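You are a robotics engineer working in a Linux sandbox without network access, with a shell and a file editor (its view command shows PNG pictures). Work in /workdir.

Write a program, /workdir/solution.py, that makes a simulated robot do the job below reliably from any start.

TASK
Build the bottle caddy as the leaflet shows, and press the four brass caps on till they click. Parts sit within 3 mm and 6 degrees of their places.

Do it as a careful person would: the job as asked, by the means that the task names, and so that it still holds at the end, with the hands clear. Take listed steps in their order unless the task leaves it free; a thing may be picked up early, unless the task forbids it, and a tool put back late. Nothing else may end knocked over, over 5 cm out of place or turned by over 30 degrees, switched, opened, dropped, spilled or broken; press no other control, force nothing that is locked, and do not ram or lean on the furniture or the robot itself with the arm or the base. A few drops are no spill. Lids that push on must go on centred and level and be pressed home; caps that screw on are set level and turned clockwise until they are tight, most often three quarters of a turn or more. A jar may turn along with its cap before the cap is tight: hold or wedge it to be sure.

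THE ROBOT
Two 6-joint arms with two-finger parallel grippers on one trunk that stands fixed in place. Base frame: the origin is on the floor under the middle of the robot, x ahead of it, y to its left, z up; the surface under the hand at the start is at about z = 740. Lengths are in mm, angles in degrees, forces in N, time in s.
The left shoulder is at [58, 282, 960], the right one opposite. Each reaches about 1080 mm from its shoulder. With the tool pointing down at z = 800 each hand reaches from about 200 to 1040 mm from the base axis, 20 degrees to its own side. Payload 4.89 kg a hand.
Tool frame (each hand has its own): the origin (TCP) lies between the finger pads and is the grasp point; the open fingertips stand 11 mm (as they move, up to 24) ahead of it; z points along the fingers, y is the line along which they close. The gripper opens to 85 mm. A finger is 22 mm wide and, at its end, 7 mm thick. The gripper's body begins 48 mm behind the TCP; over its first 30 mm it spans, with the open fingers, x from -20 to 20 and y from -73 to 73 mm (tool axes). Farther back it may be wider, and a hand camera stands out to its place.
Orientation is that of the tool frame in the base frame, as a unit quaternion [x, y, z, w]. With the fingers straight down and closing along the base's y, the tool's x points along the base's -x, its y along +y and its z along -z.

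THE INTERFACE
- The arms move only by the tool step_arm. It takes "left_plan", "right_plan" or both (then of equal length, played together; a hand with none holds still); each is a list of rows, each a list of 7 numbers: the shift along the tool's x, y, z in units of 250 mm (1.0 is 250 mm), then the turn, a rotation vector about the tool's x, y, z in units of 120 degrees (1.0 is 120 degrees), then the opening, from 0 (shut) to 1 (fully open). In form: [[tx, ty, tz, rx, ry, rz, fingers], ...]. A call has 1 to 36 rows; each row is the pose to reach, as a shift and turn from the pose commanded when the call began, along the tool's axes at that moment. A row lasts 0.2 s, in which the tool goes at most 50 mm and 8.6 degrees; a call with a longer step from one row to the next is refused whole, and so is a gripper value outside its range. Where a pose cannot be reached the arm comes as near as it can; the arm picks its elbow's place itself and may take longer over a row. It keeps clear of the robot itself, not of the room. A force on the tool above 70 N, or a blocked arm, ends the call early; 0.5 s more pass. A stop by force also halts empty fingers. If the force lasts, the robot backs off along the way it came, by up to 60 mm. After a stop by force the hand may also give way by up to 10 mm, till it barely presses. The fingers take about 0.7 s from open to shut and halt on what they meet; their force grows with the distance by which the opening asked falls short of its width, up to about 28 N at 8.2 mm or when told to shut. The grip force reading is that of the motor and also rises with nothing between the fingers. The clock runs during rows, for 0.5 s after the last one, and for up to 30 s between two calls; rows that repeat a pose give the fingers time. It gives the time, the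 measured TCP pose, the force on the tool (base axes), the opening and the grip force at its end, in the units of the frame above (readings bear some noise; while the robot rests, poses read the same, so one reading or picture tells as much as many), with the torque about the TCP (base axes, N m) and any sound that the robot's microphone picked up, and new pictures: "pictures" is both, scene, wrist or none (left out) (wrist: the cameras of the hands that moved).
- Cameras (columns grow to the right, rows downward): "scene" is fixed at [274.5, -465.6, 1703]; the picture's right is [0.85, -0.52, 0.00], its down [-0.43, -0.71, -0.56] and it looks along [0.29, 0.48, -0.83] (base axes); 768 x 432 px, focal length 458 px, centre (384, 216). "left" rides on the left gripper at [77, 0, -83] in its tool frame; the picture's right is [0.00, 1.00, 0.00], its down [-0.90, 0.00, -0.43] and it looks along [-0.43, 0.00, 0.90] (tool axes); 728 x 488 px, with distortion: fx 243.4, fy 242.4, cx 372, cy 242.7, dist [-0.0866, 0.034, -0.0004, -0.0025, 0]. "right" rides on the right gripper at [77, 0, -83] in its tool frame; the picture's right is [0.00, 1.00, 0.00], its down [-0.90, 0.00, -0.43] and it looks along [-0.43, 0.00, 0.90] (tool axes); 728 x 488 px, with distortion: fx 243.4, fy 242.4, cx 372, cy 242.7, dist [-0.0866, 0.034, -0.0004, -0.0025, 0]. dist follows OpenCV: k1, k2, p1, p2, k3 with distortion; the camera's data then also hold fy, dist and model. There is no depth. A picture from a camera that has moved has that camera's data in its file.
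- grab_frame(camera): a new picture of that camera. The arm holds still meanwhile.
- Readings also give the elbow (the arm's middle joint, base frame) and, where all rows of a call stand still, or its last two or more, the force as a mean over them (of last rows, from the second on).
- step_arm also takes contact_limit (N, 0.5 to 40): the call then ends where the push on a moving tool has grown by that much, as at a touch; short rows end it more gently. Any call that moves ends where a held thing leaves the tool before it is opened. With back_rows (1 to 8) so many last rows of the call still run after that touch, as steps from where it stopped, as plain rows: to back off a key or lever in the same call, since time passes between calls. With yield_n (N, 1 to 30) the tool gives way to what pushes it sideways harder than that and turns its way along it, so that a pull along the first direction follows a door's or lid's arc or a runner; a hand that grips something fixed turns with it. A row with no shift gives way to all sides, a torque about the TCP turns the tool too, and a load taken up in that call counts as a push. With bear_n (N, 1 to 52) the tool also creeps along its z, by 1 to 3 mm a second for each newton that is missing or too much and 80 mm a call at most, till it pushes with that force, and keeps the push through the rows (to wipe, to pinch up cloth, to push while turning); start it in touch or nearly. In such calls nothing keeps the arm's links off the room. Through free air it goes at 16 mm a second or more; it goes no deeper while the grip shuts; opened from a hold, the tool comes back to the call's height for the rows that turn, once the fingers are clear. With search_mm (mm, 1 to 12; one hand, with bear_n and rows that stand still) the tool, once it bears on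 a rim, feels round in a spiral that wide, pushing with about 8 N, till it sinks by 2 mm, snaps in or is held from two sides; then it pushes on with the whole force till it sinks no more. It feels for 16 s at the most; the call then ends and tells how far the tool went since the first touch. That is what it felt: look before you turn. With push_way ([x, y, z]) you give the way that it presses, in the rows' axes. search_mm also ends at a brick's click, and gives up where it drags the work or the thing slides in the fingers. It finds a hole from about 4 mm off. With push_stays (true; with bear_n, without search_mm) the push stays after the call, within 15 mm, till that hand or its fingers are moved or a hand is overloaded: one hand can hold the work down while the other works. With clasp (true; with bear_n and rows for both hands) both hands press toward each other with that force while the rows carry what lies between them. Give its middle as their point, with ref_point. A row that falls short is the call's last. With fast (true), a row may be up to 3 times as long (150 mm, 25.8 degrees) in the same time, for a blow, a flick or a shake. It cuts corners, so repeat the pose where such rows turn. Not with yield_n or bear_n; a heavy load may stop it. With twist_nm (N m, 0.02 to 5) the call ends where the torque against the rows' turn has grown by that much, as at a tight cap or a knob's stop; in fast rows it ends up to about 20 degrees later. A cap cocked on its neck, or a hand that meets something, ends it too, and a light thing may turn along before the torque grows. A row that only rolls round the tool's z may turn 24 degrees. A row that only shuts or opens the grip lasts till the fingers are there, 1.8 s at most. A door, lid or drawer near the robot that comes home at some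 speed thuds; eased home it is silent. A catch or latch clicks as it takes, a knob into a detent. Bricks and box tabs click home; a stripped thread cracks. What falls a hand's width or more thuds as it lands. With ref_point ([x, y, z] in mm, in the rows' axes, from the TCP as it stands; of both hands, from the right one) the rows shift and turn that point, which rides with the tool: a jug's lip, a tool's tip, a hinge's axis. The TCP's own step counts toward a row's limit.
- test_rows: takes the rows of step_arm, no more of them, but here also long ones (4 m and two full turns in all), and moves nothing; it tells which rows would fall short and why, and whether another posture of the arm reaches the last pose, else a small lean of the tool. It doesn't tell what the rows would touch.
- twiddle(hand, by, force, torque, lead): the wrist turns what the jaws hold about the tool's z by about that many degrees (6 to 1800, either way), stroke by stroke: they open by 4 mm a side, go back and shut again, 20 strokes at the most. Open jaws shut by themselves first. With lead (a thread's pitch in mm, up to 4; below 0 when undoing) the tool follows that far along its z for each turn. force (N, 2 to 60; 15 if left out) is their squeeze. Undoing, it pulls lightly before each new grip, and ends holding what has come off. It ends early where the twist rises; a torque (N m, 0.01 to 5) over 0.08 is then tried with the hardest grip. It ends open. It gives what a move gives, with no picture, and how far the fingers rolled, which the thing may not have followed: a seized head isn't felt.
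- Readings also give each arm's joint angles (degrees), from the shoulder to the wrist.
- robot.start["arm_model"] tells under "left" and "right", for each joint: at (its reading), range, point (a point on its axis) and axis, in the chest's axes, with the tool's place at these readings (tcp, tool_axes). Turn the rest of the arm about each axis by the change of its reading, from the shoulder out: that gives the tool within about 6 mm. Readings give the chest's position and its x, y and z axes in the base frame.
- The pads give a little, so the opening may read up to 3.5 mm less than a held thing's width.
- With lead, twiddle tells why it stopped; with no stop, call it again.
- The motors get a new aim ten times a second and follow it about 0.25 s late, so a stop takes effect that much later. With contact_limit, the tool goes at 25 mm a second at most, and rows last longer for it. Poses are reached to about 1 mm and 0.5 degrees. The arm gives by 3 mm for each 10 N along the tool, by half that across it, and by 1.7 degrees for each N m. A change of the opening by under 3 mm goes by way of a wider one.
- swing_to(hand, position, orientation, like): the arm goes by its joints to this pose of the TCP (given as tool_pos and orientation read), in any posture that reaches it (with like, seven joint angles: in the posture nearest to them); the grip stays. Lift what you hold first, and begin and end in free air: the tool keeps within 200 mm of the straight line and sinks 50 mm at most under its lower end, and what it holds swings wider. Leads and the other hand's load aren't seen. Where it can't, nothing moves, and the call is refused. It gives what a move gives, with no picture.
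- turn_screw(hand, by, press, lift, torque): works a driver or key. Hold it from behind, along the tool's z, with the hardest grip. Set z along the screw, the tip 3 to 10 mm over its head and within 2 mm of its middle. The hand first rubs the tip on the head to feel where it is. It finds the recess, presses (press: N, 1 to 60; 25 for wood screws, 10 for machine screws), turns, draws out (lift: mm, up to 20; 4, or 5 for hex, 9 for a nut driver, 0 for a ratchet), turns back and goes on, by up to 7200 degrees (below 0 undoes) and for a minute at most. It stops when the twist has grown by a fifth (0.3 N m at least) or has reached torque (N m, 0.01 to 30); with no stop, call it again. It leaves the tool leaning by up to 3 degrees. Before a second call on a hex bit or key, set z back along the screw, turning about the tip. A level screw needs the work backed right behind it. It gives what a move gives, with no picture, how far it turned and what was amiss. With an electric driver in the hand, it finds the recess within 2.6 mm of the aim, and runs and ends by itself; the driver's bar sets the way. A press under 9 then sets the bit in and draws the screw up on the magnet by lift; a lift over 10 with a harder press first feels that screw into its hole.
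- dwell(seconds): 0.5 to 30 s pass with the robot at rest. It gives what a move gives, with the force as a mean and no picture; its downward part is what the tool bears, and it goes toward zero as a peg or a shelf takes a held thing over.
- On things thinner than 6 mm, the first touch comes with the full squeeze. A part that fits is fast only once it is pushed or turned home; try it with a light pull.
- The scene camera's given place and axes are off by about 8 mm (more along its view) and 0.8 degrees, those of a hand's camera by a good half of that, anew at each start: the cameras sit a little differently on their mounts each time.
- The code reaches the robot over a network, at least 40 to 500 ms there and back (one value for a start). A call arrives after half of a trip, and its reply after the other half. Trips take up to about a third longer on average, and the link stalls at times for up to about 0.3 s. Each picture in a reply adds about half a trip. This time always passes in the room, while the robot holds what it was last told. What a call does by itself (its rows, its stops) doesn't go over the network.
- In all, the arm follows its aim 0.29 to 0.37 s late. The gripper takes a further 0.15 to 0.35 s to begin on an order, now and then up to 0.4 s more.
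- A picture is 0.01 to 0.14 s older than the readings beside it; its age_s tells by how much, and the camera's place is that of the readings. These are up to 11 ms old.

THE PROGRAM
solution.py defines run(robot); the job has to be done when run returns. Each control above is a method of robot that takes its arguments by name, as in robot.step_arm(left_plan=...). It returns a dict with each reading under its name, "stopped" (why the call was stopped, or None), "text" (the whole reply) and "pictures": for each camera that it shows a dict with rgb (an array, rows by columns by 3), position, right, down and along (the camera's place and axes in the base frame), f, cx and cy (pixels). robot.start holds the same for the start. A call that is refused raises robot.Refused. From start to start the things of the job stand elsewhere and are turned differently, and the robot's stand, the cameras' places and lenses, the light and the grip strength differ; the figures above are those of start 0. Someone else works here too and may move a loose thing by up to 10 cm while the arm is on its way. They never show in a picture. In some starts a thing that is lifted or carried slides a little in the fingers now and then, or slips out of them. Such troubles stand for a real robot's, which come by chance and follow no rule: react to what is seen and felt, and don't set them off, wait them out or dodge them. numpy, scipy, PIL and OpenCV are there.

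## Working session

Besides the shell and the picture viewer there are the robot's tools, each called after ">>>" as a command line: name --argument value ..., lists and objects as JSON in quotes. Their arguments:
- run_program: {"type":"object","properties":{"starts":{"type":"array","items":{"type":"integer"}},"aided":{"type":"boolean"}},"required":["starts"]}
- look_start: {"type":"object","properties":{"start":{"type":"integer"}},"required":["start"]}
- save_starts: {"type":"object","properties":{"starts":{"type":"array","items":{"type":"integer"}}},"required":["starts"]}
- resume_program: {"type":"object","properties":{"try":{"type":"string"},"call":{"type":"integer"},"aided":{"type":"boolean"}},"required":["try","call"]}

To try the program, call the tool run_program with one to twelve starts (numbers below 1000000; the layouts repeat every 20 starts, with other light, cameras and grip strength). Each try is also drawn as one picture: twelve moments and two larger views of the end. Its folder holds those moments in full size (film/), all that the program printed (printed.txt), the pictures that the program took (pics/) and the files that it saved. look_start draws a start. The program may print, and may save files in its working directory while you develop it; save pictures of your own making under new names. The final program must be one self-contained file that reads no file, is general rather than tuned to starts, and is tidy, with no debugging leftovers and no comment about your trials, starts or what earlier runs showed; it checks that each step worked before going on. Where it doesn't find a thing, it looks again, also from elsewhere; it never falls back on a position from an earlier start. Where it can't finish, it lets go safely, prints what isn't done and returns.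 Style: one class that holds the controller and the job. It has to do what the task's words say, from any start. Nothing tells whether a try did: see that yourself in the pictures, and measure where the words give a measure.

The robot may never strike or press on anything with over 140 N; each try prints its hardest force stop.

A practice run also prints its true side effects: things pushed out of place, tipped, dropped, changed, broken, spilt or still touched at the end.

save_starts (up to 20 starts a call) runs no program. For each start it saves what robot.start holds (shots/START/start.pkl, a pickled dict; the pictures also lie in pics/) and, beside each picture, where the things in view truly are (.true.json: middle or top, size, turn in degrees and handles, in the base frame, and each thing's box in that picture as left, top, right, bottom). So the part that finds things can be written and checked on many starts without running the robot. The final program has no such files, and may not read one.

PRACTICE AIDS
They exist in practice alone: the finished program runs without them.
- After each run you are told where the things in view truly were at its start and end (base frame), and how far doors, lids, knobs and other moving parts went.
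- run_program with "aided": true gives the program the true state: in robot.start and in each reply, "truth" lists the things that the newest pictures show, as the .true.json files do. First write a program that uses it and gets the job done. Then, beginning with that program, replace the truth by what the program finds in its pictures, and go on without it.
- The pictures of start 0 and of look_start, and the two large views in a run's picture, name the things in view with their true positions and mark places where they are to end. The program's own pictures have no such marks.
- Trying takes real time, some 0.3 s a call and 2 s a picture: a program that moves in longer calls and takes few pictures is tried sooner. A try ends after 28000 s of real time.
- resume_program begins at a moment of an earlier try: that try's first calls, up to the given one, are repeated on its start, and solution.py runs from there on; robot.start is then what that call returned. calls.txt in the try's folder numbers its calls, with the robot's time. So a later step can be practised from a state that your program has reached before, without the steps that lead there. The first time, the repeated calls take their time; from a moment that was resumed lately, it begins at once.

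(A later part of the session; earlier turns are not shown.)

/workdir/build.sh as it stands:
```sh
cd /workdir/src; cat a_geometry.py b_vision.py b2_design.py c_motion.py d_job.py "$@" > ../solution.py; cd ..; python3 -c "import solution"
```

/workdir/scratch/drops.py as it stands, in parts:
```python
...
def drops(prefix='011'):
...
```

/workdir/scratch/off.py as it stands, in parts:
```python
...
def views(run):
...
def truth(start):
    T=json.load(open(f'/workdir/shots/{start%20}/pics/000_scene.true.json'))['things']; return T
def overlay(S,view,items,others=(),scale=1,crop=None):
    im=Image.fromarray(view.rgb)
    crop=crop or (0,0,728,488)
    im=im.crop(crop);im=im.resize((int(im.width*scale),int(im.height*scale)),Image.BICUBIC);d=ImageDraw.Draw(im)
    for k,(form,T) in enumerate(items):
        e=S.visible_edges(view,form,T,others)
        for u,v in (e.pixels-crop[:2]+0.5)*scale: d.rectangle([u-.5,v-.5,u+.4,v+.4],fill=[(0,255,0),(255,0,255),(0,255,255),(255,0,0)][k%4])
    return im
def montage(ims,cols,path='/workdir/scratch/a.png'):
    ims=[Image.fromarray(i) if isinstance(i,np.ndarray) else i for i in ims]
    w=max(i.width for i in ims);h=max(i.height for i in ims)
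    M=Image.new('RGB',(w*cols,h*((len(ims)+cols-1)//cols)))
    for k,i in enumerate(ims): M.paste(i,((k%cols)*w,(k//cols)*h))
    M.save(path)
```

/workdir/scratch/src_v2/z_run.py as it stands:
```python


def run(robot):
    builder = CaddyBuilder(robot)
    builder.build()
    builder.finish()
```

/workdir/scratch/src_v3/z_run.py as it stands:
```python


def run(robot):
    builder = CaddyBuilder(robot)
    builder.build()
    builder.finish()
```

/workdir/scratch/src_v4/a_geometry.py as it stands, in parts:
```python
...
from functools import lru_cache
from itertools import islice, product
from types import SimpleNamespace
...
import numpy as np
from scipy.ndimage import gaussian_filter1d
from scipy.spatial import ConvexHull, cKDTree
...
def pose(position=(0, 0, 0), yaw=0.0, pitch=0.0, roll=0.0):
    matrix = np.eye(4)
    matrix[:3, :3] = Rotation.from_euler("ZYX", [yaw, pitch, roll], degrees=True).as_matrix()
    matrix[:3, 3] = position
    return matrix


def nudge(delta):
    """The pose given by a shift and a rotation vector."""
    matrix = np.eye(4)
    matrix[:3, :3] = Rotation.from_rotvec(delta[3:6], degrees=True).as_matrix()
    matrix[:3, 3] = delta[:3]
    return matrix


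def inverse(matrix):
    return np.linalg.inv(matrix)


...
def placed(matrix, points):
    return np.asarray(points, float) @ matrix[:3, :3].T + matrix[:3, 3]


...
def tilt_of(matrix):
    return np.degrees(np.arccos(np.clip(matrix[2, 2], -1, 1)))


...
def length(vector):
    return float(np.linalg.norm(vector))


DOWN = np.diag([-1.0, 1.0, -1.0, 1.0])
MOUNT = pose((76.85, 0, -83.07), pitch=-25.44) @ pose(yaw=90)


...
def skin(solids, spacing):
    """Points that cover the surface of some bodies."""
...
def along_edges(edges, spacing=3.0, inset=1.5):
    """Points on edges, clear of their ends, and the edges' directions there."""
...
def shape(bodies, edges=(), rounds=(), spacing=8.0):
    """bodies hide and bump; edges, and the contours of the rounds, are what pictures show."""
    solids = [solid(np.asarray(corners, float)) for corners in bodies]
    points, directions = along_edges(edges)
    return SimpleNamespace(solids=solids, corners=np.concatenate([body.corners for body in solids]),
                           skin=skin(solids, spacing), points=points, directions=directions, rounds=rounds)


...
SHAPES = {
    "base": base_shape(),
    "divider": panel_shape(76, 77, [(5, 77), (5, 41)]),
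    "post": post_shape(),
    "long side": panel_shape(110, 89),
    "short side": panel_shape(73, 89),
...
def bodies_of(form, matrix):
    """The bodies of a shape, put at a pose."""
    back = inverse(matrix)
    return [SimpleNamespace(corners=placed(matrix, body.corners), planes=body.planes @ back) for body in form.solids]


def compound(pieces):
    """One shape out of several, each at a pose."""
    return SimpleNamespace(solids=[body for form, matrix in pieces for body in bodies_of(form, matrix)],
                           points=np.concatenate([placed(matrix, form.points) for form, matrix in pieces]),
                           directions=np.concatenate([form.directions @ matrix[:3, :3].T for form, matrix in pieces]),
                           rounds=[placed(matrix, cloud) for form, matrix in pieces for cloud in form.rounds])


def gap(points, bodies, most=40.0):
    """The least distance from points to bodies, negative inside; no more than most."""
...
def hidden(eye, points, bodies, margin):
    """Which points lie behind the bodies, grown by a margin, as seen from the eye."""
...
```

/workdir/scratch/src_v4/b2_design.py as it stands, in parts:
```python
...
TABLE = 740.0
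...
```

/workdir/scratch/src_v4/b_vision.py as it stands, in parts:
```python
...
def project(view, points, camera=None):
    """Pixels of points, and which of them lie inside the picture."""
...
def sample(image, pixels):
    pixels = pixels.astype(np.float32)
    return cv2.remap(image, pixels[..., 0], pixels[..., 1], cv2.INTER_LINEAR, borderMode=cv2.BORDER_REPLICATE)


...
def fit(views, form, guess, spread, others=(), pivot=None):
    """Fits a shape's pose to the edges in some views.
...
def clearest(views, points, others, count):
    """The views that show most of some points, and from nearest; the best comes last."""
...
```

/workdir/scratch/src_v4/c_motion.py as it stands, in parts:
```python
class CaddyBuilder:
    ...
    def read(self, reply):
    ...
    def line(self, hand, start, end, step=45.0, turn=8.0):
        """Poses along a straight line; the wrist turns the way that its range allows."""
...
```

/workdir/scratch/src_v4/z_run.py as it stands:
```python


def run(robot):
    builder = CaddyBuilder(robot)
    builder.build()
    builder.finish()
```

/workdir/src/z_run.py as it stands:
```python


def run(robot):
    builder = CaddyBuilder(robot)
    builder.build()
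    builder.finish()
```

View /workdir/scratch/a.png

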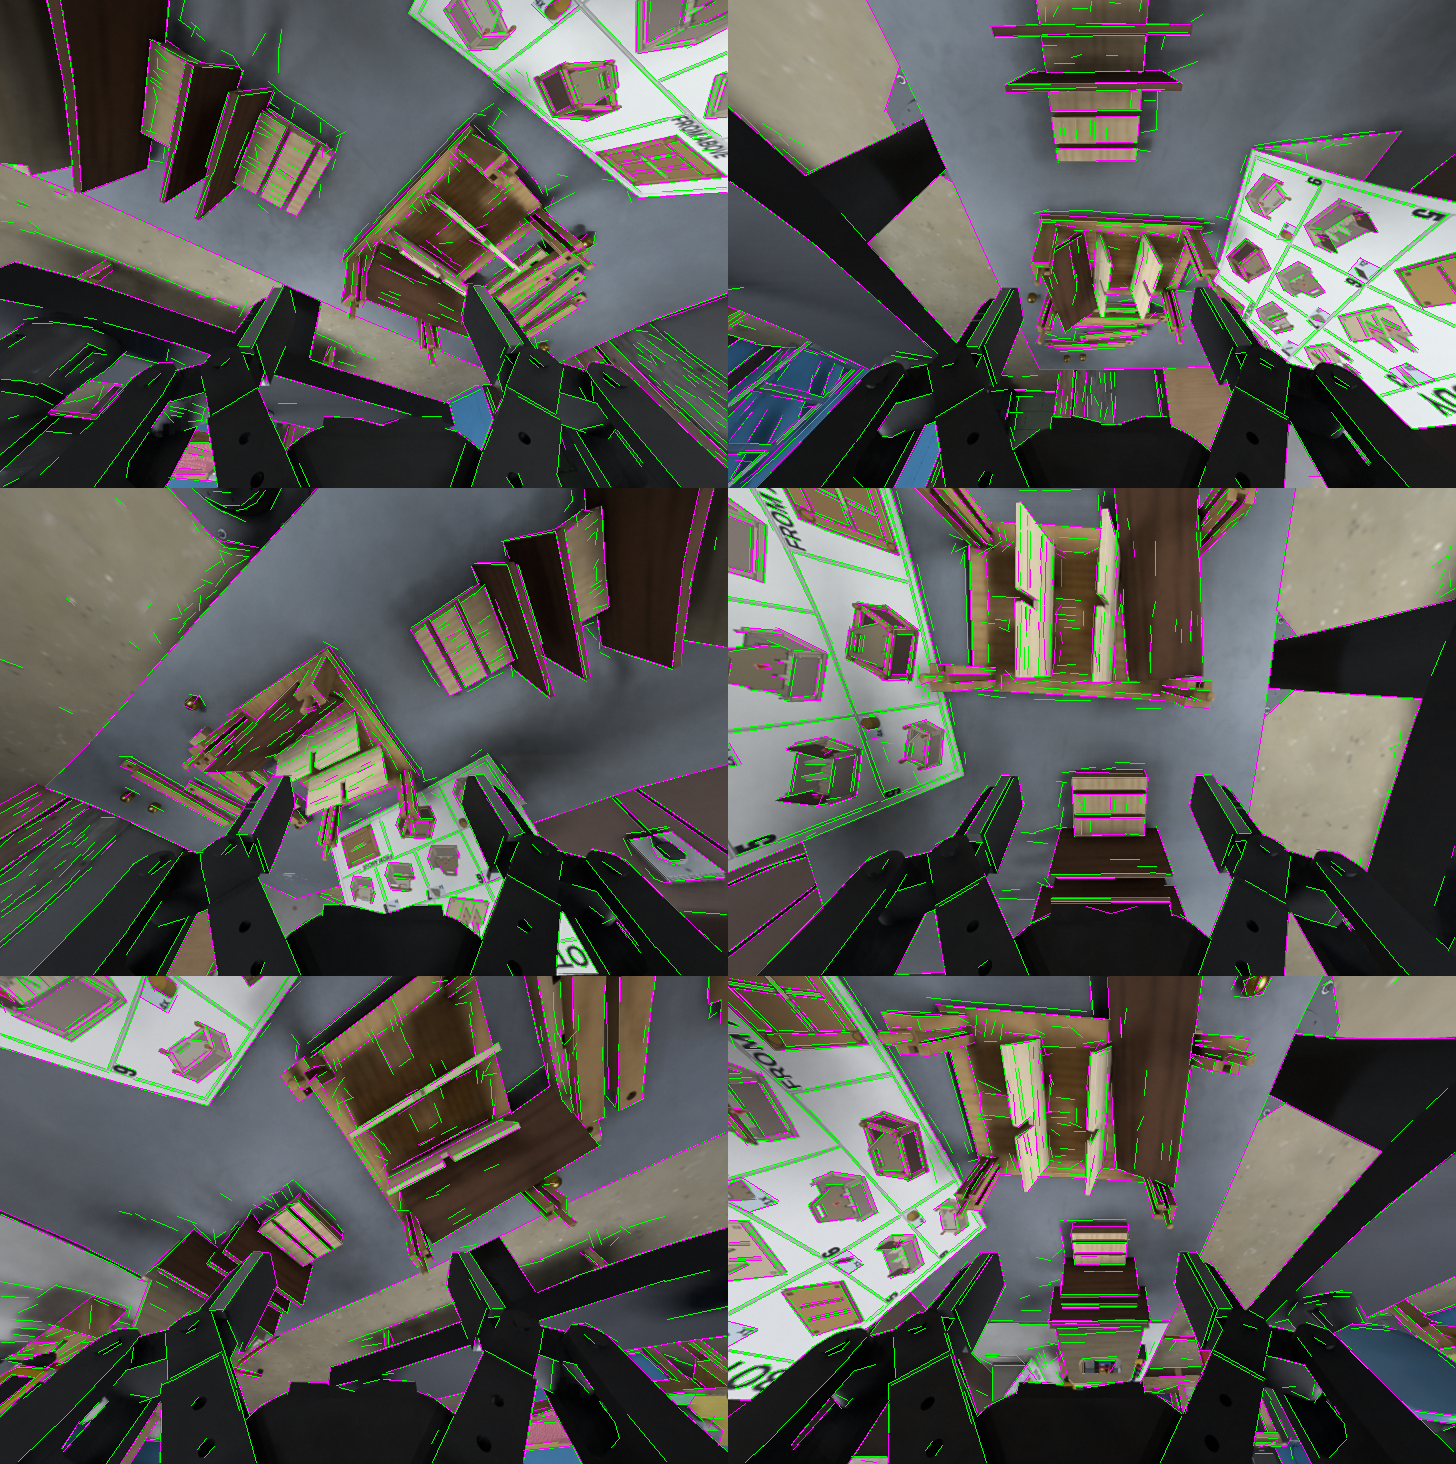

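```bash
cd /workdir && cat > src/b3_stray.py <<'E'


# ---------------------------------------------------------------- parts that lie anyhow

def rays(view, pixels):
    """Unit vectors from a camera through pixels."""
    lens = np.array([[view.focal[0], 0, view.centre[0]], [0, view.focal[1], view.centre[1]], [0, 0, 1]])
    flat = cv2.undistortPoints(pixels.reshape(-1, 1, 2).astype(float), lens, np.asarray(view.dist, float))[:, 0]
    return unit(np.c_[flat, np.ones(len(flat))] @ view.camera[:3, :3].T).reshape(*pixels.shape[:-1], 3)


def strange_lines(view, known):
    """The straight outlines of wood in a picture that are not edges of the known things."""
    rgb = view.rgb.astype(np.float32)
    tint = cv2.GaussianBlur((rgb[..., 0] - rgb[..., 2]) / (rgb.sum(2) + 30), (0, 0), 0.7)
    wooden = cv2.dilate((tint > np.percentile(tint, 25) + 0.07).astype(np.float32), np.ones((5, 5)))
    detector = cv2.createLineSegmentDetector(cv2.LSD_REFINE_STD, 0.8, 0.6, 1.5)
    layers = (16 * np.sqrt(rgb.mean(2)), 100 + 400 * tint)
    ends = np.concatenate([detector.detect(np.clip(layer, 0, 255).astype(np.uint8))[0] for layer in layers]).reshape(-1, 2, 2)
    ends = ends[np.linalg.norm(ends[:, 1] - ends[:, 0], axis=1) > 9]
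    pixels, shown = project(view, known.points)
    shown[shown] = ~hidden(view.camera[:3, 3], known.points[shown], known.solids, -0.25)
    along = ends[:, :1] + np.linspace(0.05, 0.95, 10)[:, None] * (ends[:, 1:] - ends[:, :1])
    explained = cKDTree(pixels[shown]).query(along)[0] < 3
    ends = ends[(explained.mean(1) < 0.75) & (sample(wooden, along).mean(1) > 0.7)]
    slopes = np.zeros((*tint.shape, 2), np.float32)
    for a, b in sorted(ends, key=lambda pair: length(pair[1] - pair[0])):
        cv2.line(slopes, *(tuple(np.rint(16 * end).astype(int).tolist()) for end in (a, b)), unit(b - a).tolist(), 2, shift=4)
    sights = rays(view, ends)
    return SimpleNamespace(view=view, eye=view.camera[:3, 3], sights=sights, slopes=slopes,
                           normals=unit(np.cross(sights[:, 0], sights[:, 1])))


def crossings(first, second):
    """The stretches in the room that a line of one picture and a line of another may both show."""
    def cast(a, b):
        reach = (b.normals @ (b.eye - a.eye)) / (a.sights @ b.normals.T + 1e-12)
        return (a.eye + np.where(reach > 0, reach, np.nan)[..., None] * a.sights[:, :, None]).transpose(0, 2, 1, 3)

    ends = np.concatenate([cast(first, second), cast(second, first).transpose(1, 0, 2, 3)], 2)
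    directions = np.cross(first.normals[:, None], second.normals)
    keep = (np.linalg.norm(directions, axis=2) > 0.25) & np.isfinite(ends).all((2, 3))
    ends, directions = ends[keep], unit(directions[keep])
    places = np.einsum("nkj,nj->nk", ends - ends[:, :1], directions)
    low, high = (np.sort(places.reshape(-1, 2, 2), 2)[..., k] for k in (0, 1))
    shared = np.c_[low.max(1), high.min(1)]
    keep = np.diff(shared)[:, 0] > np.maximum(10, 0.4 * (high - low).max(1))
    return (ends[:, :1] + shared[..., None] * directions[:, None])[keep]


def strange_edges(views, known):
    """Edges in the room that several views agree on and that lie off the known things; the surest first."""
    lines = [strange_lines(view, known) for view in views]
    edges = np.concatenate([crossings(*pair) for pair in combinations(lines, 2)])
    edges = edges[(edges[..., 2].max(1) > TABLE + 3) & (edges[..., 2].min(1) > TABLE - 50) & (edges[..., 2].max(1) < TABLE + 330)]
    points = edges[:, :1] + np.linspace(0.1, 0.9, 5)[:, None] * (edges[:, 1:] - edges[:, :1])
    votes = np.zeros(len(edges))
    for each in lines:
        pixels, shown = project(each.view, points)
        columns, rows = np.rint(pixels * shown[..., None]).astype(int).transpose(2, 0, 1)
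        agreed = np.abs((each.slopes[rows, columns] * unit(pixels[:, -1:] - pixels[:, :1])).sum(2)) > 0.996
        votes += (agreed & shown).mean(1)
    keep = votes > 2.5
    keep[keep] = [gap(along[2:3], known.solids) > 1 for along in points[keep]]
    edges, votes = edges[keep], votes[keep]
    order = np.argsort(-(votes - 2) * np.linalg.norm(edges[:, 1] - edges[:, 0], axis=1))
    return edges[order], votes[order]


def frame_on(start, end):
    """A pose at one point, with its x toward another."""
    x, y, z = end - start
    return pose(start, np.degrees(np.arctan2(y, x)), -np.degrees(np.arctan2(z, np.hypot(x, y))))


def matches(form, edges, votes, known, count):
    """Poses of a shape that account for much of some edges in the room, the best first."""
    cloud, weights, leading = np.zeros((0, 3)), [], []
    for edge, vote in zip(edges[:600], votes):
        points = along_edges([edge], 5.0)[0]
        fresh = cKDTree(cloud).query(points)[0] > 3
        cloud, weights = np.r_[cloud, points[fresh]], weights + [min(vote - 2, 2)] * fresh.sum()
        if fresh.mean() > 0.4:
            leading.append(edge)
    low = form.points.min(0) - 16
    blank = np.ones(np.ceil((form.points.max(0) + 16 - low) / 1.5).astype(int), bool)
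    blank[tuple(np.rint((form.points - low) / 1.5).astype(int).T)] = False
    distance = 1.5 * distance_transform_edt(blank)

    def merits(backs, blur):
        near = np.linalg.norm(cloud - inverse(backs[0])[:3, 3], axis=1) < 2 * length(blank.shape) * 1.5
        cells = np.rint((cloud[near] @ backs[:, :3, :3].transpose(0, 2, 1) + backs[:, None, :3, 3] - low) / 1.5).astype(int)
        apart = distance[tuple(np.clip(cells, 0, np.subtract(blank.shape, 1)).transpose(2, 0, 1))]
        return np.exp(-0.5 * (apart / blur) ** 2) @ np.array(weights)[near]

    rolls, random = np.array([pose(roll=angle) for angle in range(0, 360, 5)]), np.random.default_rng(0)
    own = [edge[::way] for edge in form.edges for way in (1, -1) if length(edge[1] - edge[0]) > 20 and (edge[0] + edge[1])[0] > -1]
    middle = pose(form.corners.mean(0))
    shakes = middle @ np.array([nudge(delta) for delta in random.normal(0, 1.2, (150, 6)) * (np.arange(150) > 0)[:, None]]) @ inverse(middle)
    results = []
    for edge, way in product(leading[:20], (1, -1)):
        fitting = np.array([frame_on(*each) for each in own if length(each[1] - each[0]) > length(edge[1] - edge[0]) - 8])
        if len(fitting):
            backs = (fitting[:, None] @ rolls).reshape(-1, 4, 4) @ inverse(frame_on(*edge[::way]))
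            for back in backs[np.argsort(-merits(backs, 4))[:40]]:
                points = placed(inverse(back), form.skin[::5])
                if points[:, 2].min() > TABLE - 50 and gap(points, known.solids) > -8:
                    for blur in (4, 3, 2, 2):
                        scores = merits(shakes @ back, blur)
                        back = shakes[scores.argmax()] @ back
                    results.append((scores.max(), inverse(back)))
                    break
    poses = []
    for _, matrix in sorted(results, key=lambda result: -result[0]):
        points = placed(matrix, form.skin[::5])
        if len(poses) < count and all(gap(points[:, :], bodies_of(form, other)) > 0 or cKDTree(placed(other, form.skin)).query(points)[0].mean() > 6 for other in poses):
            poses.append(matrix)
    return poses
E
python3 - <<'E'
import re
p='/workdir/src/a_geometry.py'; s=open(p).read()
s=s.replace("from itertools import islice, product","from itertools import combinations, islice, product")
s=s.replace("from scipy.ndimage import gaussian_filter1d","from scipy.ndimage import distance_transform_edt, gaussian_filter1d")
s=s.replace('''    return float(np.linalg.norm(vector))
''','''    return float(np.linalg.norm(vector))


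def unit(vectors):
    return vectors / (np.linalg.norm(vectors, axis=-1, keepdims=True) + 1e-12)
''')
s=s.replace("skin=skin(solids, spacing), points=points, directions=directions, rounds=rounds)","skin=skin(solids, spacing), edges=np.array(edges), points=points, directions=directions, rounds=rounds)")
open(p,'w').write(s)
E
sed -i 's/b2_design.py/b2_design.py b3_stray.py/' build.sh; sh build.sh z_run.py
cat > scratch/t22.py <<'E'
from drops import *
import time
D=drops()
def known_of(d):
    v=d.views[-1]; L=[]
    for (k,P,G,seat),(h,lost) in zip(v.things,v.holders):
        if G is None and not lost and not (h is not None and v.holders[h][1]): L.append((S.SHAPES[k],P))
    return S.compound(L)
if __name__=='__main__':
  sel=[int(a) for a in sys.argv[1:]] or range(len(D))
  ims=[]
  for i in sel:
    d=D[i]
    if d.kind=='cap': continue
    t=time.time(); known=known_of(d); form=S.SHAPES[d.kind]
    E,votes=S.strange_edges(d.views,known); t1=time.time()
    P=S.matches(form,E,votes,known,5); t2=time.time()
    mid=(form.skin.min(0)+form.skin.max(0))/2
    out=[]
    for p in P:
        near=S.clearest(d.views,S.placed(p,form.skin),known.solids,4)
        f=S.fit(near,form,p,(2,2,2,1.5,1.5,1.5),known.solids,p@S.pose(mid))
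        e=min(S.length(S.placed(f.pose,mid)-t[0]) for t in d.truth)
        out.append('%.0f:%.2f/%.2f/%d'%(e,f.support,f.parts[0],f.count))
    print(i,d.run[-2:],d.kind,len(E),'%.1fs %.1fs %.1fs'%(t1-t,t2-t1,time.time()-t2),' '.join(out),flush=True)
E
cd scratch; python3 t22.py
```

```text
1 60 long rail 3289 3.6s 5.7s 1.5s 370:0.38/0.38/1104 379:0.33/0.33/1047 2:0.80/0.80/699 21:0.35/0.48/643 277:0.23/0.23/851
2 60 handle 3294 4.0s 6.1s 1.6s 225:0.21/0.21/1534 1:0.76/0.76/1211 240:0.18/0.18/1328 369:0.12/0.12/1097 253:0.21/0.21/1291
4 61 long rail 2208 3.0s 6.2s 1.3s 1:0.83/0.84/857 62:0.24/0.47/845 27:0.32/0.43/1014 36:0.31/0.37/767 253:0.36/0.45/661
5 61 long side 4261 4.3s 4.9s 1.2s 94:0.22/0.38/759 1:0.77/0.77/444 369:0.22/0.31/221 369:0.61/0.61/363 367:0.36/0.40/334
7 62 long rail 5041 4.8s 3.7s 1.4s 1:0.95/0.95/1177 28:0.23/0.33/1173 304:0.24/0.36/864 314:0.31/0.31/893 202:0.31/0.31/652
8 62 short side 2802 2.9s 7.3s 1.2s 31:0.28/0.47/639 61:0.29/0.35/615 1:0.87/0.87/731 168:0.58/0.58/385 68:0.44/0.44/495
10 63 long rail 2846 3.8s 5.5s 1.2s 4:0.59/0.74/780 25:0.25/0.30/1009 27:0.33/0.40/1011 227:0.15/0.15/869 228:0.20/0.31/873
11 63 post 3272 2.9s 1.8s 1.0s 1:0.60/0.60/308 23:0.30/0.30/728 148:0.46/0.46/517 320:0.28/0.28/542 294:0.21/0.21/629
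12 63 short side 2625 2.6s 2.9s 0.8s 1:0.78/0.78/654 31:0.20/0.39/720 384:0.17/0.28/576 292:0.19/0.30/564 347:0.34/0.39/472
14 64 post 4714 3.7s 3.1s 1.5s 236:0.49/0.49/697 229:0.47/0.47/519 250:0.32/0.32/622 262:0.36/0.36/642 6:0.59/0.59/555
15 64 divider 2995 2.9s 2.6s 1.3s 1:0.97/0.97/654 49:0.35/0.35/577 294:0.24/0.48/414 291:0.31/0.31/754 286:0.29/0.29/645
17 65 long rail 2303 3.1s 9.7s 1.4s 1:0.93/0.93/764 39:0.24/0.54/846 74:0.23/0.57/711 342:0.41/0.41/675 376:0.15/0.15/1118
19 66 long rail 1956 2.8s 7.2s 1.4s 1:0.89/0.89/873 35:0.22/0.65/984 92:0.22/0.47/987 275:0.15/0.19/998 278:0.17/0.51/765
20 66 post 5185 5.3s 2.5s 1.5s 0:0.65/0.65/573 249:0.34/0.35/443 243:0.40/0.40/428 243:0.40/0.40/667 15:0.23/0.23/451
21 66 short side 3837 3.9s 6.3s 1.3s 1:0.74/0.74/619 421:0.40/0.46/374 332:0.21/0.21/532 384:0.20/0.30/663 415:0.24/0.33/710
23 67 long rail 1443 2.4s 11.4s 1.5s 25:0.37/0.69/1026 9:0.40/0.40/1046 26:0.49/0.78/829 40:0.27/0.27/1051 87:0.22/0.47/1079
25 69 short rail 4801 4.3s 3.4s 1.3s 1:0.95/0.95/696 352:0.47/0.48/914 347:0.30/0.30/746 318:0.20/0.20/754 349:0.36/0.36/710
26 69 post 3779 3.2s 2.9s 1.3s 13:0.78/0.78/631 12:0.36/0.36/523 334:0.41/0.41/644 2:0.49/0.49/678
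27 69 divider 5401 4.4s 4.2s 1.1s 403:0.43/0.43/673 1:0.88/0.88/607 362:0.44/0.44/711 356:0.26/0.26/602 354:0.24/0.24/591
29 72 short rail 999 1.4s 2.4s 1.3s 1:0.91/0.91/554 47:0.28/0.52/561 553:0.35/0.35/232 488:0.26/0.26/294 508:0.28/0.28/665
30 72 post 1574 2.3s 4.2s 0.7s 20:0.25/0.25/359 11:0.26/0.26/425
31 72 divider 2593 4.1s 4.2s 1.4s 1:0.97/0.97/635 300:0.47/0.51/638 332:0.39/0.39/523 327:0.43/0.43/594 69:0.30/0.33/737
33 75 long rail 3144 4.1s 7.3s 1.8s 1:0.89/0.89/863 48:0.21/0.54/856 46:0.23/0.53/891 98:0.22/0.37/947 306:0.38/0.38/739
34 75 post 6369 6.3s 2.2s 0.8s 1:0.89/0.89/739 161:0.44/0.44/442 190:0.34/0.34/892
35 75 short side 5146 4.4s 6.1s 1.9s 1:0.92/0.92/652 41:0.24/0.47/586 214:0.17/0.37/581 251:0.41/0.41/679 242:0.65/0.65/643
```

```bash
cd /workdir && python3 - <<'E'
p='/workdir/src/b3_stray.py'; s=open(p).read()
s=s[:s.index("    poses = []\n    for _, matrix in sorted(results")]
s+='''    poses = []
    for _, matrix in sorted(results, key=lambda result: -result[0]):
        points = placed(matrix, form.solids[0].corners)
        if all(cKDTree(placed(other, form.solids[0].corners)).query(points)[0].mean() > 7 for other in poses):
            poses.append(matrix)
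    return poses[:count]


def look_alikes(form):
    """The turns that lay the main body of a shape onto itself."""
    corners = form.solids[0].corners
    middle = pose(corners.mean(0))
    turns = [middle @ nudge(np.r_[0, 0, 0, turn]) @ inverse(middle) for turn in Rotation.create_group("O").as_rotvec(degrees=True)]
    return [turn for turn in turns if cKDTree(corners).query(placed(turn, corners))[0].max() < 1]


def best_fit(views, form, guesses, others):
    """The best of the fits from some guesses at one place, with all freedom to turn."""
    near = clearest(views, placed(guesses[0], form.skin), others, 5)
    middle = pose(form.solids[0].corners.mean(0))
    return max((fit(near, form, guess, (2, 2, 2, 1.5, 1.5, 1.5), others, guess @ middle) for guess in guesses),
               key=lambda found: found.support)


def strays(views, form, edges, votes, known):
    fits = [best_fit(views, form, [guess], known.solids) for guess in matches(form, edges, votes, known, 10)]
    fits = sorted(fits, key=lambda found: -found.support)[:3]
    return [best_fit(views, form, [found.pose @ turn for turn in look_alikes(form)], known.solids) for found in fits]
'''
open(p,'w').write(s)
p='/workdir/scratch/t22.py'; s=open(p).read()
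s=s[:s.index("    P=S.matches")]+'''    F=S.strays(d.views,form,E,votes,known); t2=time.time()
    mid=(form.skin.min(0)+form.skin.max(0))/2
    out=[]
    for f in F:
        e=min((S.length(S.placed(f.pose,mid)-t[0]),S.tilt_of(f.pose)-t[2]) for t in d.truth)
        out.append('%.0f,%.0f°:%.2f/%d '%(*e,f.support,f.count))
    print(i,d.run[-2:],d.kind,len(E),'%.1fs %.1fs'%(t1-t,t2-t1),' '.join(out),flush=True)
    if len(sel)<6:
        c=d.truth[-1][0]
        for v in S.clearest(d.views,c[None]+np.random.uniform(-30,30,(30,3)),known.solids,3):
            p=np.clip(S.project(v,c[None])[0][0],(120,90),(608,398)).astype(int)
            im=overlay(S,v,[(form,F[0].pose)],known.solids,2,(p[0]-120,p[1]-90,p[0]+120,p[1]+90)); dr=ImageDraw.Draw(im)
            for e in E[:150]: dr.line([tuple(x) for x in (S.project(v,e)[0]-p+(120,90))*2],fill=(255,0,0))
            ims.append(im)
  if ims: montage(ims,3)
'''
open(p,'w').write(s)
E
sh build.sh z_run.py; cd scratch; (python3 t22.py `seq 0 17` > o1.txt & python3 t22.py `seq 18 35` > o2.txt; wait); cat o1.txt o2.txt
```

```text
1 60 long rail 3289 6.5s 27.7s 1,1°:0.85/788  7,21°:0.53/760  28,159°:0.35/743 
2 60 handle 3294 5.3s 28.3s 0,0°:0.75/1258  6,1°:0.45/1294  240,-22°:0.12/1644 
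4 61 long rail 2208 3.8s 19.3s 1,1°:0.82/1091  1,1°:0.82/1092  253,17°:0.52/640 
5 61 long side 4261 3.5s 19.8s 0,81°:0.77/586  369,38°:0.52/112  366,42°:0.29/314 
7 62 long rail 5041 5.5s 15.5s 0,1°:0.96/1466  0,1°:0.96/1466  25,179°:0.49/1457 
8 62 short side 2802 3.7s 18.4s 1,-0°:0.86/878  168,74°:0.51/384  67,76°:0.42/602 
10 63 long rail 2846 4.1s 19.5s 1,1°:0.91/1063  1,0°:0.92/1067  15,0°:0.43/1079 
11 63 post 3272 4.4s 19.3s 1,0°:0.86/329  1,0°:0.80/367  148,-0°:0.48/580 
12 63 short side 2625 3.8s 14.6s 1,1°:0.81/739  1,1°:0.81/739  301,0°:0.68/302 
14 64 post 4714 6.1s 20.9s 6,1°:0.57/786  236,0°:0.48/829  229,1°:0.46/643 
15 64 divider 2995 4.4s 12.5s 1,-1°:0.96/736  11,3°:0.32/757  50,29°:0.37/655 
17 65 long rail 2303 3.4s 23.7s 1,2°:0.91/857  9,1°:0.68/827  8,178°:0.61/989 
19 66 long rail 1956 3.0s 31.8s 1,-1°:0.92/1272  9,-1°:0.54/1279  24,-180°:0.45/1246 
20 66 post 5185 6.4s 26.5s 0,0°:0.74/668  0,0°:0.74/684  229,91°:0.50/696 
21 66 short side 3837 5.0s 17.0s 1,-67°:0.74/737  376,-41°:0.60/572  421,-67°:0.28/256 
23 67 long rail 1443 2.3s 26.6s 1,1°:0.93/1347  25,155°:0.49/1130  4,153°:0.42/1271 
25 69 short rail 4801 5.0s 14.1s 1,1°:0.94/790  1,0°:0.94/790  351,34°:0.49/1028 
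26 69 post 3779 3.7s 17.6s 1,0°:0.90/728  2,0°:0.56/591  334,0°:0.47/697 
27 69 divider 5401 4.9s 16.0s 1,-1°:0.86/778  363,-3°:0.47/782  365,-4°:0.43/723 
29 72 short rail 999 2.6s 14.3s 0,-1°:0.95/729  47,-0°:0.25/719  554,-154°:0.38/255 
30 72 post 1574 3.2s 19.8s 13,180°:0.76/566  29,179°:0.37/402  21,179°:0.35/470 
31 72 divider 2593 4.5s 13.7s 1,0°:0.97/741  301,-67°:0.66/342  326,-66°:0.42/705 
33 75 long rail 3144 3.9s 16.8s 0,1°:0.86/1276  0,1°:0.85/1276  306,73°:0.41/781 
34 75 post 6369 7.0s 17.4s 1,0°:0.91/836  160,8°:0.49/681  188,7°:0.40/953 
35 75 short side 5146 5.9s 12.3s 1,0°:0.93/742  242,1°:0.55/659  252,-19°:0.31/572 
```

```bash
cd /workdir/scratch && python3 t22.py 14 30 20
```

```text
14 64 post 4714 5.6s 16.6s 6,1°:0.57/786  236,0°:0.48/829  229,1°:0.46/643 
30 72 post 1574 3.0s 17.3s 13,180°:0.76/566  29,179°:0.37/402  21,179°:0.35/470 
20 66 post 5185 6.3s 15.4s 0,0°:0.74/668  0,0°:0.74/684  229,91°:0.50/696 
```

View /workdir/scratch/a.png

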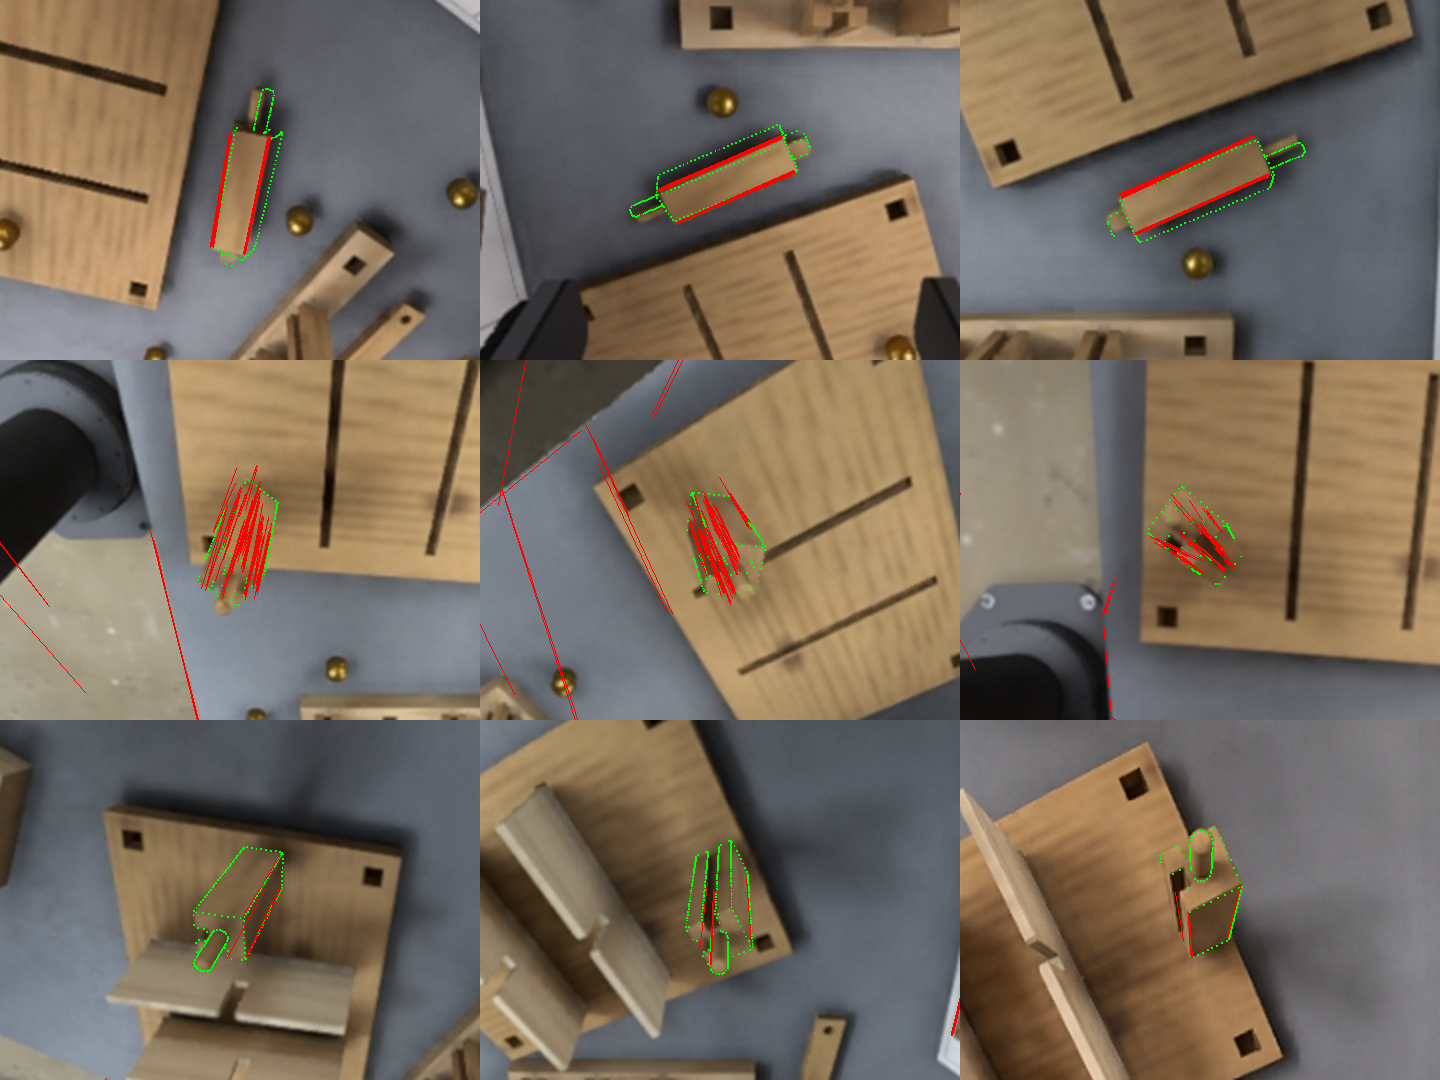

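```bash
cd /workdir && python3 - <<'E'
p='/workdir/src/b3_stray.py'; s=open(p).read()
s=s[:s.index("def best_fit(")]
s+='''def laid_flat(form, matrix):
    """A pose, turned about the middle of the shape until the axis nearest to the vertical is upright."""
    axis = matrix[:3, np.abs(matrix[2, :3]).argmax()]
    turn = Rotation.align_vectors([0, 0, np.sign(axis[2])], axis)[0].as_rotvec(degrees=True)
    middle = pose(placed(matrix, form.middle))
    return middle @ nudge(np.r_[0, 0, 0, turn]) @ inverse(middle) @ matrix


def best_fit(views, form, guesses, others):
    """The best of the fits from some guesses at one place. One that hovers or sinks into things loses support."""
    near = clearest(views, placed(guesses[0], form.skin), others, 5)
    radii = [np.linalg.norm(np.cross(form.corners - form.middle, axis), axis=1).max() for axis in np.eye(3)]
    fits = [fit(near, form, guess, np.r_[2, 2, 2, 150 / np.array(radii)], others, guess @ pose(form.middle)) for guess in guesses]
    for found in fits:
        points = placed(found.pose, form.skin)
        clearance = min(gap(points, others), np.percentile(points[:, 2], 2) - TABLE)
        found.support *= np.clip(1.03 - 0.012 * abs(clearance), 0.75, 1) * min(1, found.count / len(form.points))
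    return max(fits, key=lambda found: found.support)


def strays(views, form, edges, votes, known):
    guesses = matches(form, edges, votes, known, 10)
    fits = [best_fit(views, form, [guess, laid_flat(form, guess)], known.solids) for guess in guesses]
    fits = sorted(fits, key=lambda found: -found.support)[:3]
    fits = [best_fit(views, form, [found.pose @ turn for turn in look_alikes(form)], known.solids) for found in fits]
    return sorted(fits, key=lambda found: -found.support)
'''
s=s.replace('''    corners = form.solids[0].corners
    middle = pose(corners.mean(0))
''','''    corners, middle = form.solids[0].corners, pose(form.middle)
''').replace("    middle = pose(form.corners.mean(0))\n","    middle = pose(form.middle)\n")
open(p,'w').write(s)
p='/workdir/src/a_geometry.py'; s=open(p).read()
s=s.replace("skin=skin(solids, spacing), edges=np.array(edges), points=points, directions=directions, rounds=rounds)","middle=solids[0].corners.mean(0), skin=skin(solids, spacing),\n                           edges=np.array(edges), points=points, directions=directions, rounds=rounds)")
open(p,'w').write(s)
E
sh build.sh z_run.py; cd scratch; (python3 t22.py `seq 0 17` > o1.txt & python3 t22.py `seq 18 35` > o2.txt; wait); cat o1.txt o2.txt
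```

```text
1 60 long rail 3289 5.4s 25.7s 1,1°:0.85/788  1,1°:0.85/788  364,173°:0.36/1142 
2 60 handle 3294 4.7s 26.3s 0,0°:0.73/1260  0,0°:0.72/1258  3,-2°:0.49/1224 
4 61 long rail 2208 3.8s 26.4s 1,2°:0.78/1098  9,179°:0.54/1087  17,176°:0.49/1064 
5 61 long side 4261 5.9s 26.2s 0,-1°:0.74/586  368,38°:0.47/419  368,40°:0.47/416 
7 62 long rail 5041 7.0s 20.8s 0,1°:0.96/1466  0,1°:0.96/1466  8,1°:0.50/1433 
8 62 short side 2802 4.2s 22.9s 1,144°:0.86/878  166,80°:0.42/348  68,68°:0.41/602 
10 63 long rail 2846 5.1s 23.9s 1,0°:0.93/1065  1,2°:0.93/1063  1,3°:0.88/1201 
11 63 post 3272 4.7s 23.8s 1,0°:0.74/477  1,0°:0.73/474  148,-1°:0.48/578 
12 63 short side 2625 3.4s 18.6s 1,-1°:0.82/739  1,-1°:0.81/711  301,-0°:0.72/326 
14 64 post 4714 7.1s 27.1s 1,0°:0.85/614  1,0°:0.85/614  248,0°:0.45/737 
15 64 divider 2995 4.7s 18.1s 1,-1°:0.96/736  50,27°:0.36/635  11,-1°:0.35/837 
17 65 long rail 2303 3.3s 29.7s 1,1°:0.91/849  8,178°:0.61/990  25,178°:0.42/859 
19 66 long rail 1956 3.2s 30.3s 1,-1°:0.94/1272  9,-1°:0.54/1281  24,-179°:0.45/1314 
20 66 post 5185 5.8s 25.6s 0,0°:0.73/683  239,90°:0.54/512  233,91°:0.51/652 
21 66 short side 3837 4.4s 22.2s 1,-68°:0.56/737  372,-35°:0.41/480  381,-38°:0.37/343 
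23 67 long rail 1443 2.9s 37.8s 1,1°:0.93/1330  1,1°:0.93/1350  25,155°:0.48/1120 
25 69 short rail 4801 6.6s 20.1s 1,1°:0.94/790  349,47°:0.44/723  24,179°:0.43/831 
26 69 post 3779 4.2s 21.3s 1,-0°:0.90/760  1,-0°:0.88/898  1,0°:0.80/521 
27 69 divider 5401 4.3s 19.1s 1,-1°:0.82/778  363,-1°:0.47/754  403,-18°:0.40/794 
29 72 short rail 999 2.6s 19.4s 1,-2°:0.95/724  510,-172°:0.39/365  511,-61°:0.34/605 
30 72 post 1574 3.0s 20.8s 0,0°:0.74/720  1,2°:0.42/678  18,1°:0.32/564 
31 72 divider 2593 4.9s 19.6s 1,0°:0.97/741  1,0°:0.97/741  301,-69°:0.45/346 
33 75 long rail 3144 4.9s 26.6s 0,-0°:0.96/1182  1,-1°:0.96/1272  306,72°:0.40/771 
34 75 post 6369 6.9s 17.9s 0,1°:0.90/896  193,7°:0.49/507  160,8°:0.48/725 
35 75 short side 5146 6.2s 14.9s 1,0°:0.93/743  243,5°:0.55/479  252,-12°:0.38/837 
```

```bash
cd /workdir && cat >> src/b3_stray.py <<'E'


def brass_spots(view):
    """Rays to the small brassy patches of a picture."""
    rgb = view.rgb.astype(np.float32)
    tint = (rgb[..., 1] - rgb[..., 2]) / (rgb.sum(2) + 30)
    spots = cv2.GaussianBlur(tint, (0, 0), 3.5) - cv2.GaussianBlur(tint, (0, 0), 9)
    rows, columns = np.nonzero((spots == cv2.dilate(spots, np.ones((13, 13)))) & (spots > 0.025))
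    best = np.argsort(-spots[rows, columns])[:25]
    pixels = np.c_[columns, rows][best]
    return (rays(view, pixels) if len(best) else np.zeros((0, 3))), spots[rows, columns][best]


def brass_places(views, known):
    """Points at which several views show something small and brassy, off the known things; the surest first."""
    spots = [(view.camera[:3, 3], *brass_spots(view)) for view in views]
    points = [np.zeros((0, 3))]
    for (eye, sights, _), (other_eye, others, _) in combinations(spots, 2):
        across = np.cross(np.cross(sights[:, None], others), others)
        reach = (across @ (other_eye - eye)) / ((across * sights[:, None]).sum(2) + 1e-9)
        points.append((eye + reach[..., None] * sights[:, None])[reach > 50])
    points = np.concatenate(points)
    points = points[(points[:, 2] > TABLE + 2) & (points[:, 2] < TABLE + 160)]
    misses = [np.linalg.norm(np.cross((points - eye)[:, None], sights), axis=2) for eye, sights, _ in spots]
    votes = sum((np.exp(-0.5 * (miss / 3.5) ** 2) * strength).max(1, initial=0) for miss, (_, _, strength) in zip(misses, spots))
    places = []
    for point, vote in zip(points[np.argsort(-votes)], -np.sort(-votes)):
        if vote > 0.07 and all(length(point - other) > 15 for other, _ in places) and gap(point[None], known.solids) > 3:
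            places.append((point, vote))
    return places
E
sh build.sh z_run.py; cat > scratch/t23.py <<'E'
from t22 import *
ims=[]
for i,d in enumerate(D):
    if d.kind!='cap': continue
    t=time.time(); known=known_of(d); P=S.brass_places(d.views,known)
    print(i,d.run[-2:],d.start,'%.1fs'%(time.time()-t),[(p.round().tolist(),round(v,2)) for p,v in P[:4]])
    if P:
        c=P[0][0]
        for v in S.clearest(d.views,c[None]+np.random.uniform(-10,10,(30,3)),known.solids,4):
            p=S.project(v,c[None])[0][0].astype(int)
            im=Image.fromarray(v.rgb).crop((p[0]-20,p[1]-20,p[0]+20,p[1]+20)).resize((160,160),Image.BICUBIC); ImageDraw.Draw(im).text((2,2),str(i)); ims.append(im)
montage(ims,8)
E
cd scratch; python3 t23.py
```

```text
0 60 [ 499. -364.  774.] 1.0s [([576.0, -22.0, 757.0], np.float64(0.6)), ([635.0, -224.0, 759.0], np.float64(0.33)), ([574.0, -31.0, 770.0], np.float64(0.27)), ([709.0, -162.0, 745.0], np.float64(0.27))]
3 61 [ 774. -246.  775.] 0.8s [([780.0, -245.0, 748.0], np.float64(0.73)), ([877.0, 90.0, 819.0], np.float64(0.45)), ([465.0, -152.0, 763.0], np.float64(0.33)), ([863.0, -110.0, 765.0], np.float64(0.24))]
6 62 [ 365. -100.  775.] 1.0s [([401.0, -92.0, 747.0], np.float64(1.0)), ([520.0, -208.0, 759.0], np.float64(0.32)), ([410.0, -158.0, 759.0], np.float64(0.27)), ([424.0, 908.0, 794.0], np.float64(0.25))]
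9 63 [383. -89. 777.] 0.6s [([431.0, -111.0, 747.0], np.float64(0.95)), ([424.0, -263.0, 761.0], np.float64(0.32)), ([396.0, -186.0, 863.0], np.float64(0.25)), ([439.0, -166.0, 840.0], np.float64(0.23))]
13 64 [327.  27. 775.] 0.8s [([429.0, 129.0, 765.0], np.float64(0.59)), ([745.0, 117.0, 821.0], np.float64(0.43)), ([550.0, -36.0, 756.0], np.float64(0.3)), ([573.0, -1.0, 867.0], np.float64(0.24))]
16 65 [435.  25. 775.] 0.6s [([507.0, 195.0, 748.0], np.float64(0.92)), ([373.0, 893.0, 783.0], np.float64(0.33)), ([388.0, 838.0, 800.0], np.float64(0.24)), ([821.0, 163.0, 819.0], np.float64(0.21))]
18 66 [ 368. -461.  775.] 1.1s [([370.0, -462.0, 748.0], np.float64(0.82)), ([404.0, -255.0, 761.0], np.float64(0.38)), ([674.0, -295.0, 759.0], np.float64(0.28)), ([480.0, -292.0, 853.0], np.float64(0.28))]
22 67 [439. -83. 775.] 0.5s [([442.0, -40.0, 747.0], np.float64(0.95)), ([443.0, -38.0, 766.0], np.float64(0.26)), ([481.0, 837.0, 784.0], np.float64(0.23)), ([477.0, 1478.0, 757.0], np.float64(0.19))]
24 69 [ 415. -294.  775.] 0.8s [([554.0, -199.0, 767.0], np.float64(0.47)), ([533.0, -311.0, 761.0], np.float64(0.26)), ([518.0, -249.0, 760.0], np.float64(0.26)), ([603.0, -425.0, 751.0], np.float64(0.24))]
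28 72 [ 537. -156.  777.] 0.9s [([476.0, 919.0, 806.0], np.float64(0.3)), ([480.0, 939.0, 799.0], np.float64(0.27)), ([479.0, 901.0, 811.0], np.float64(0.24)), ([486.0, -211.0, 752.0], np.float64(0.24))]
32 75 [ 671. -225.  774.] 0.6s [([734.0, 178.0, 820.0], np.float64(0.38)), ([747.0, -18.0, 808.0], np.float64(0.29)), ([758.0, -97.0, 807.0], np.float64(0.27)), ([444.0, -257.0, 834.0], np.float64(0.26))]
```

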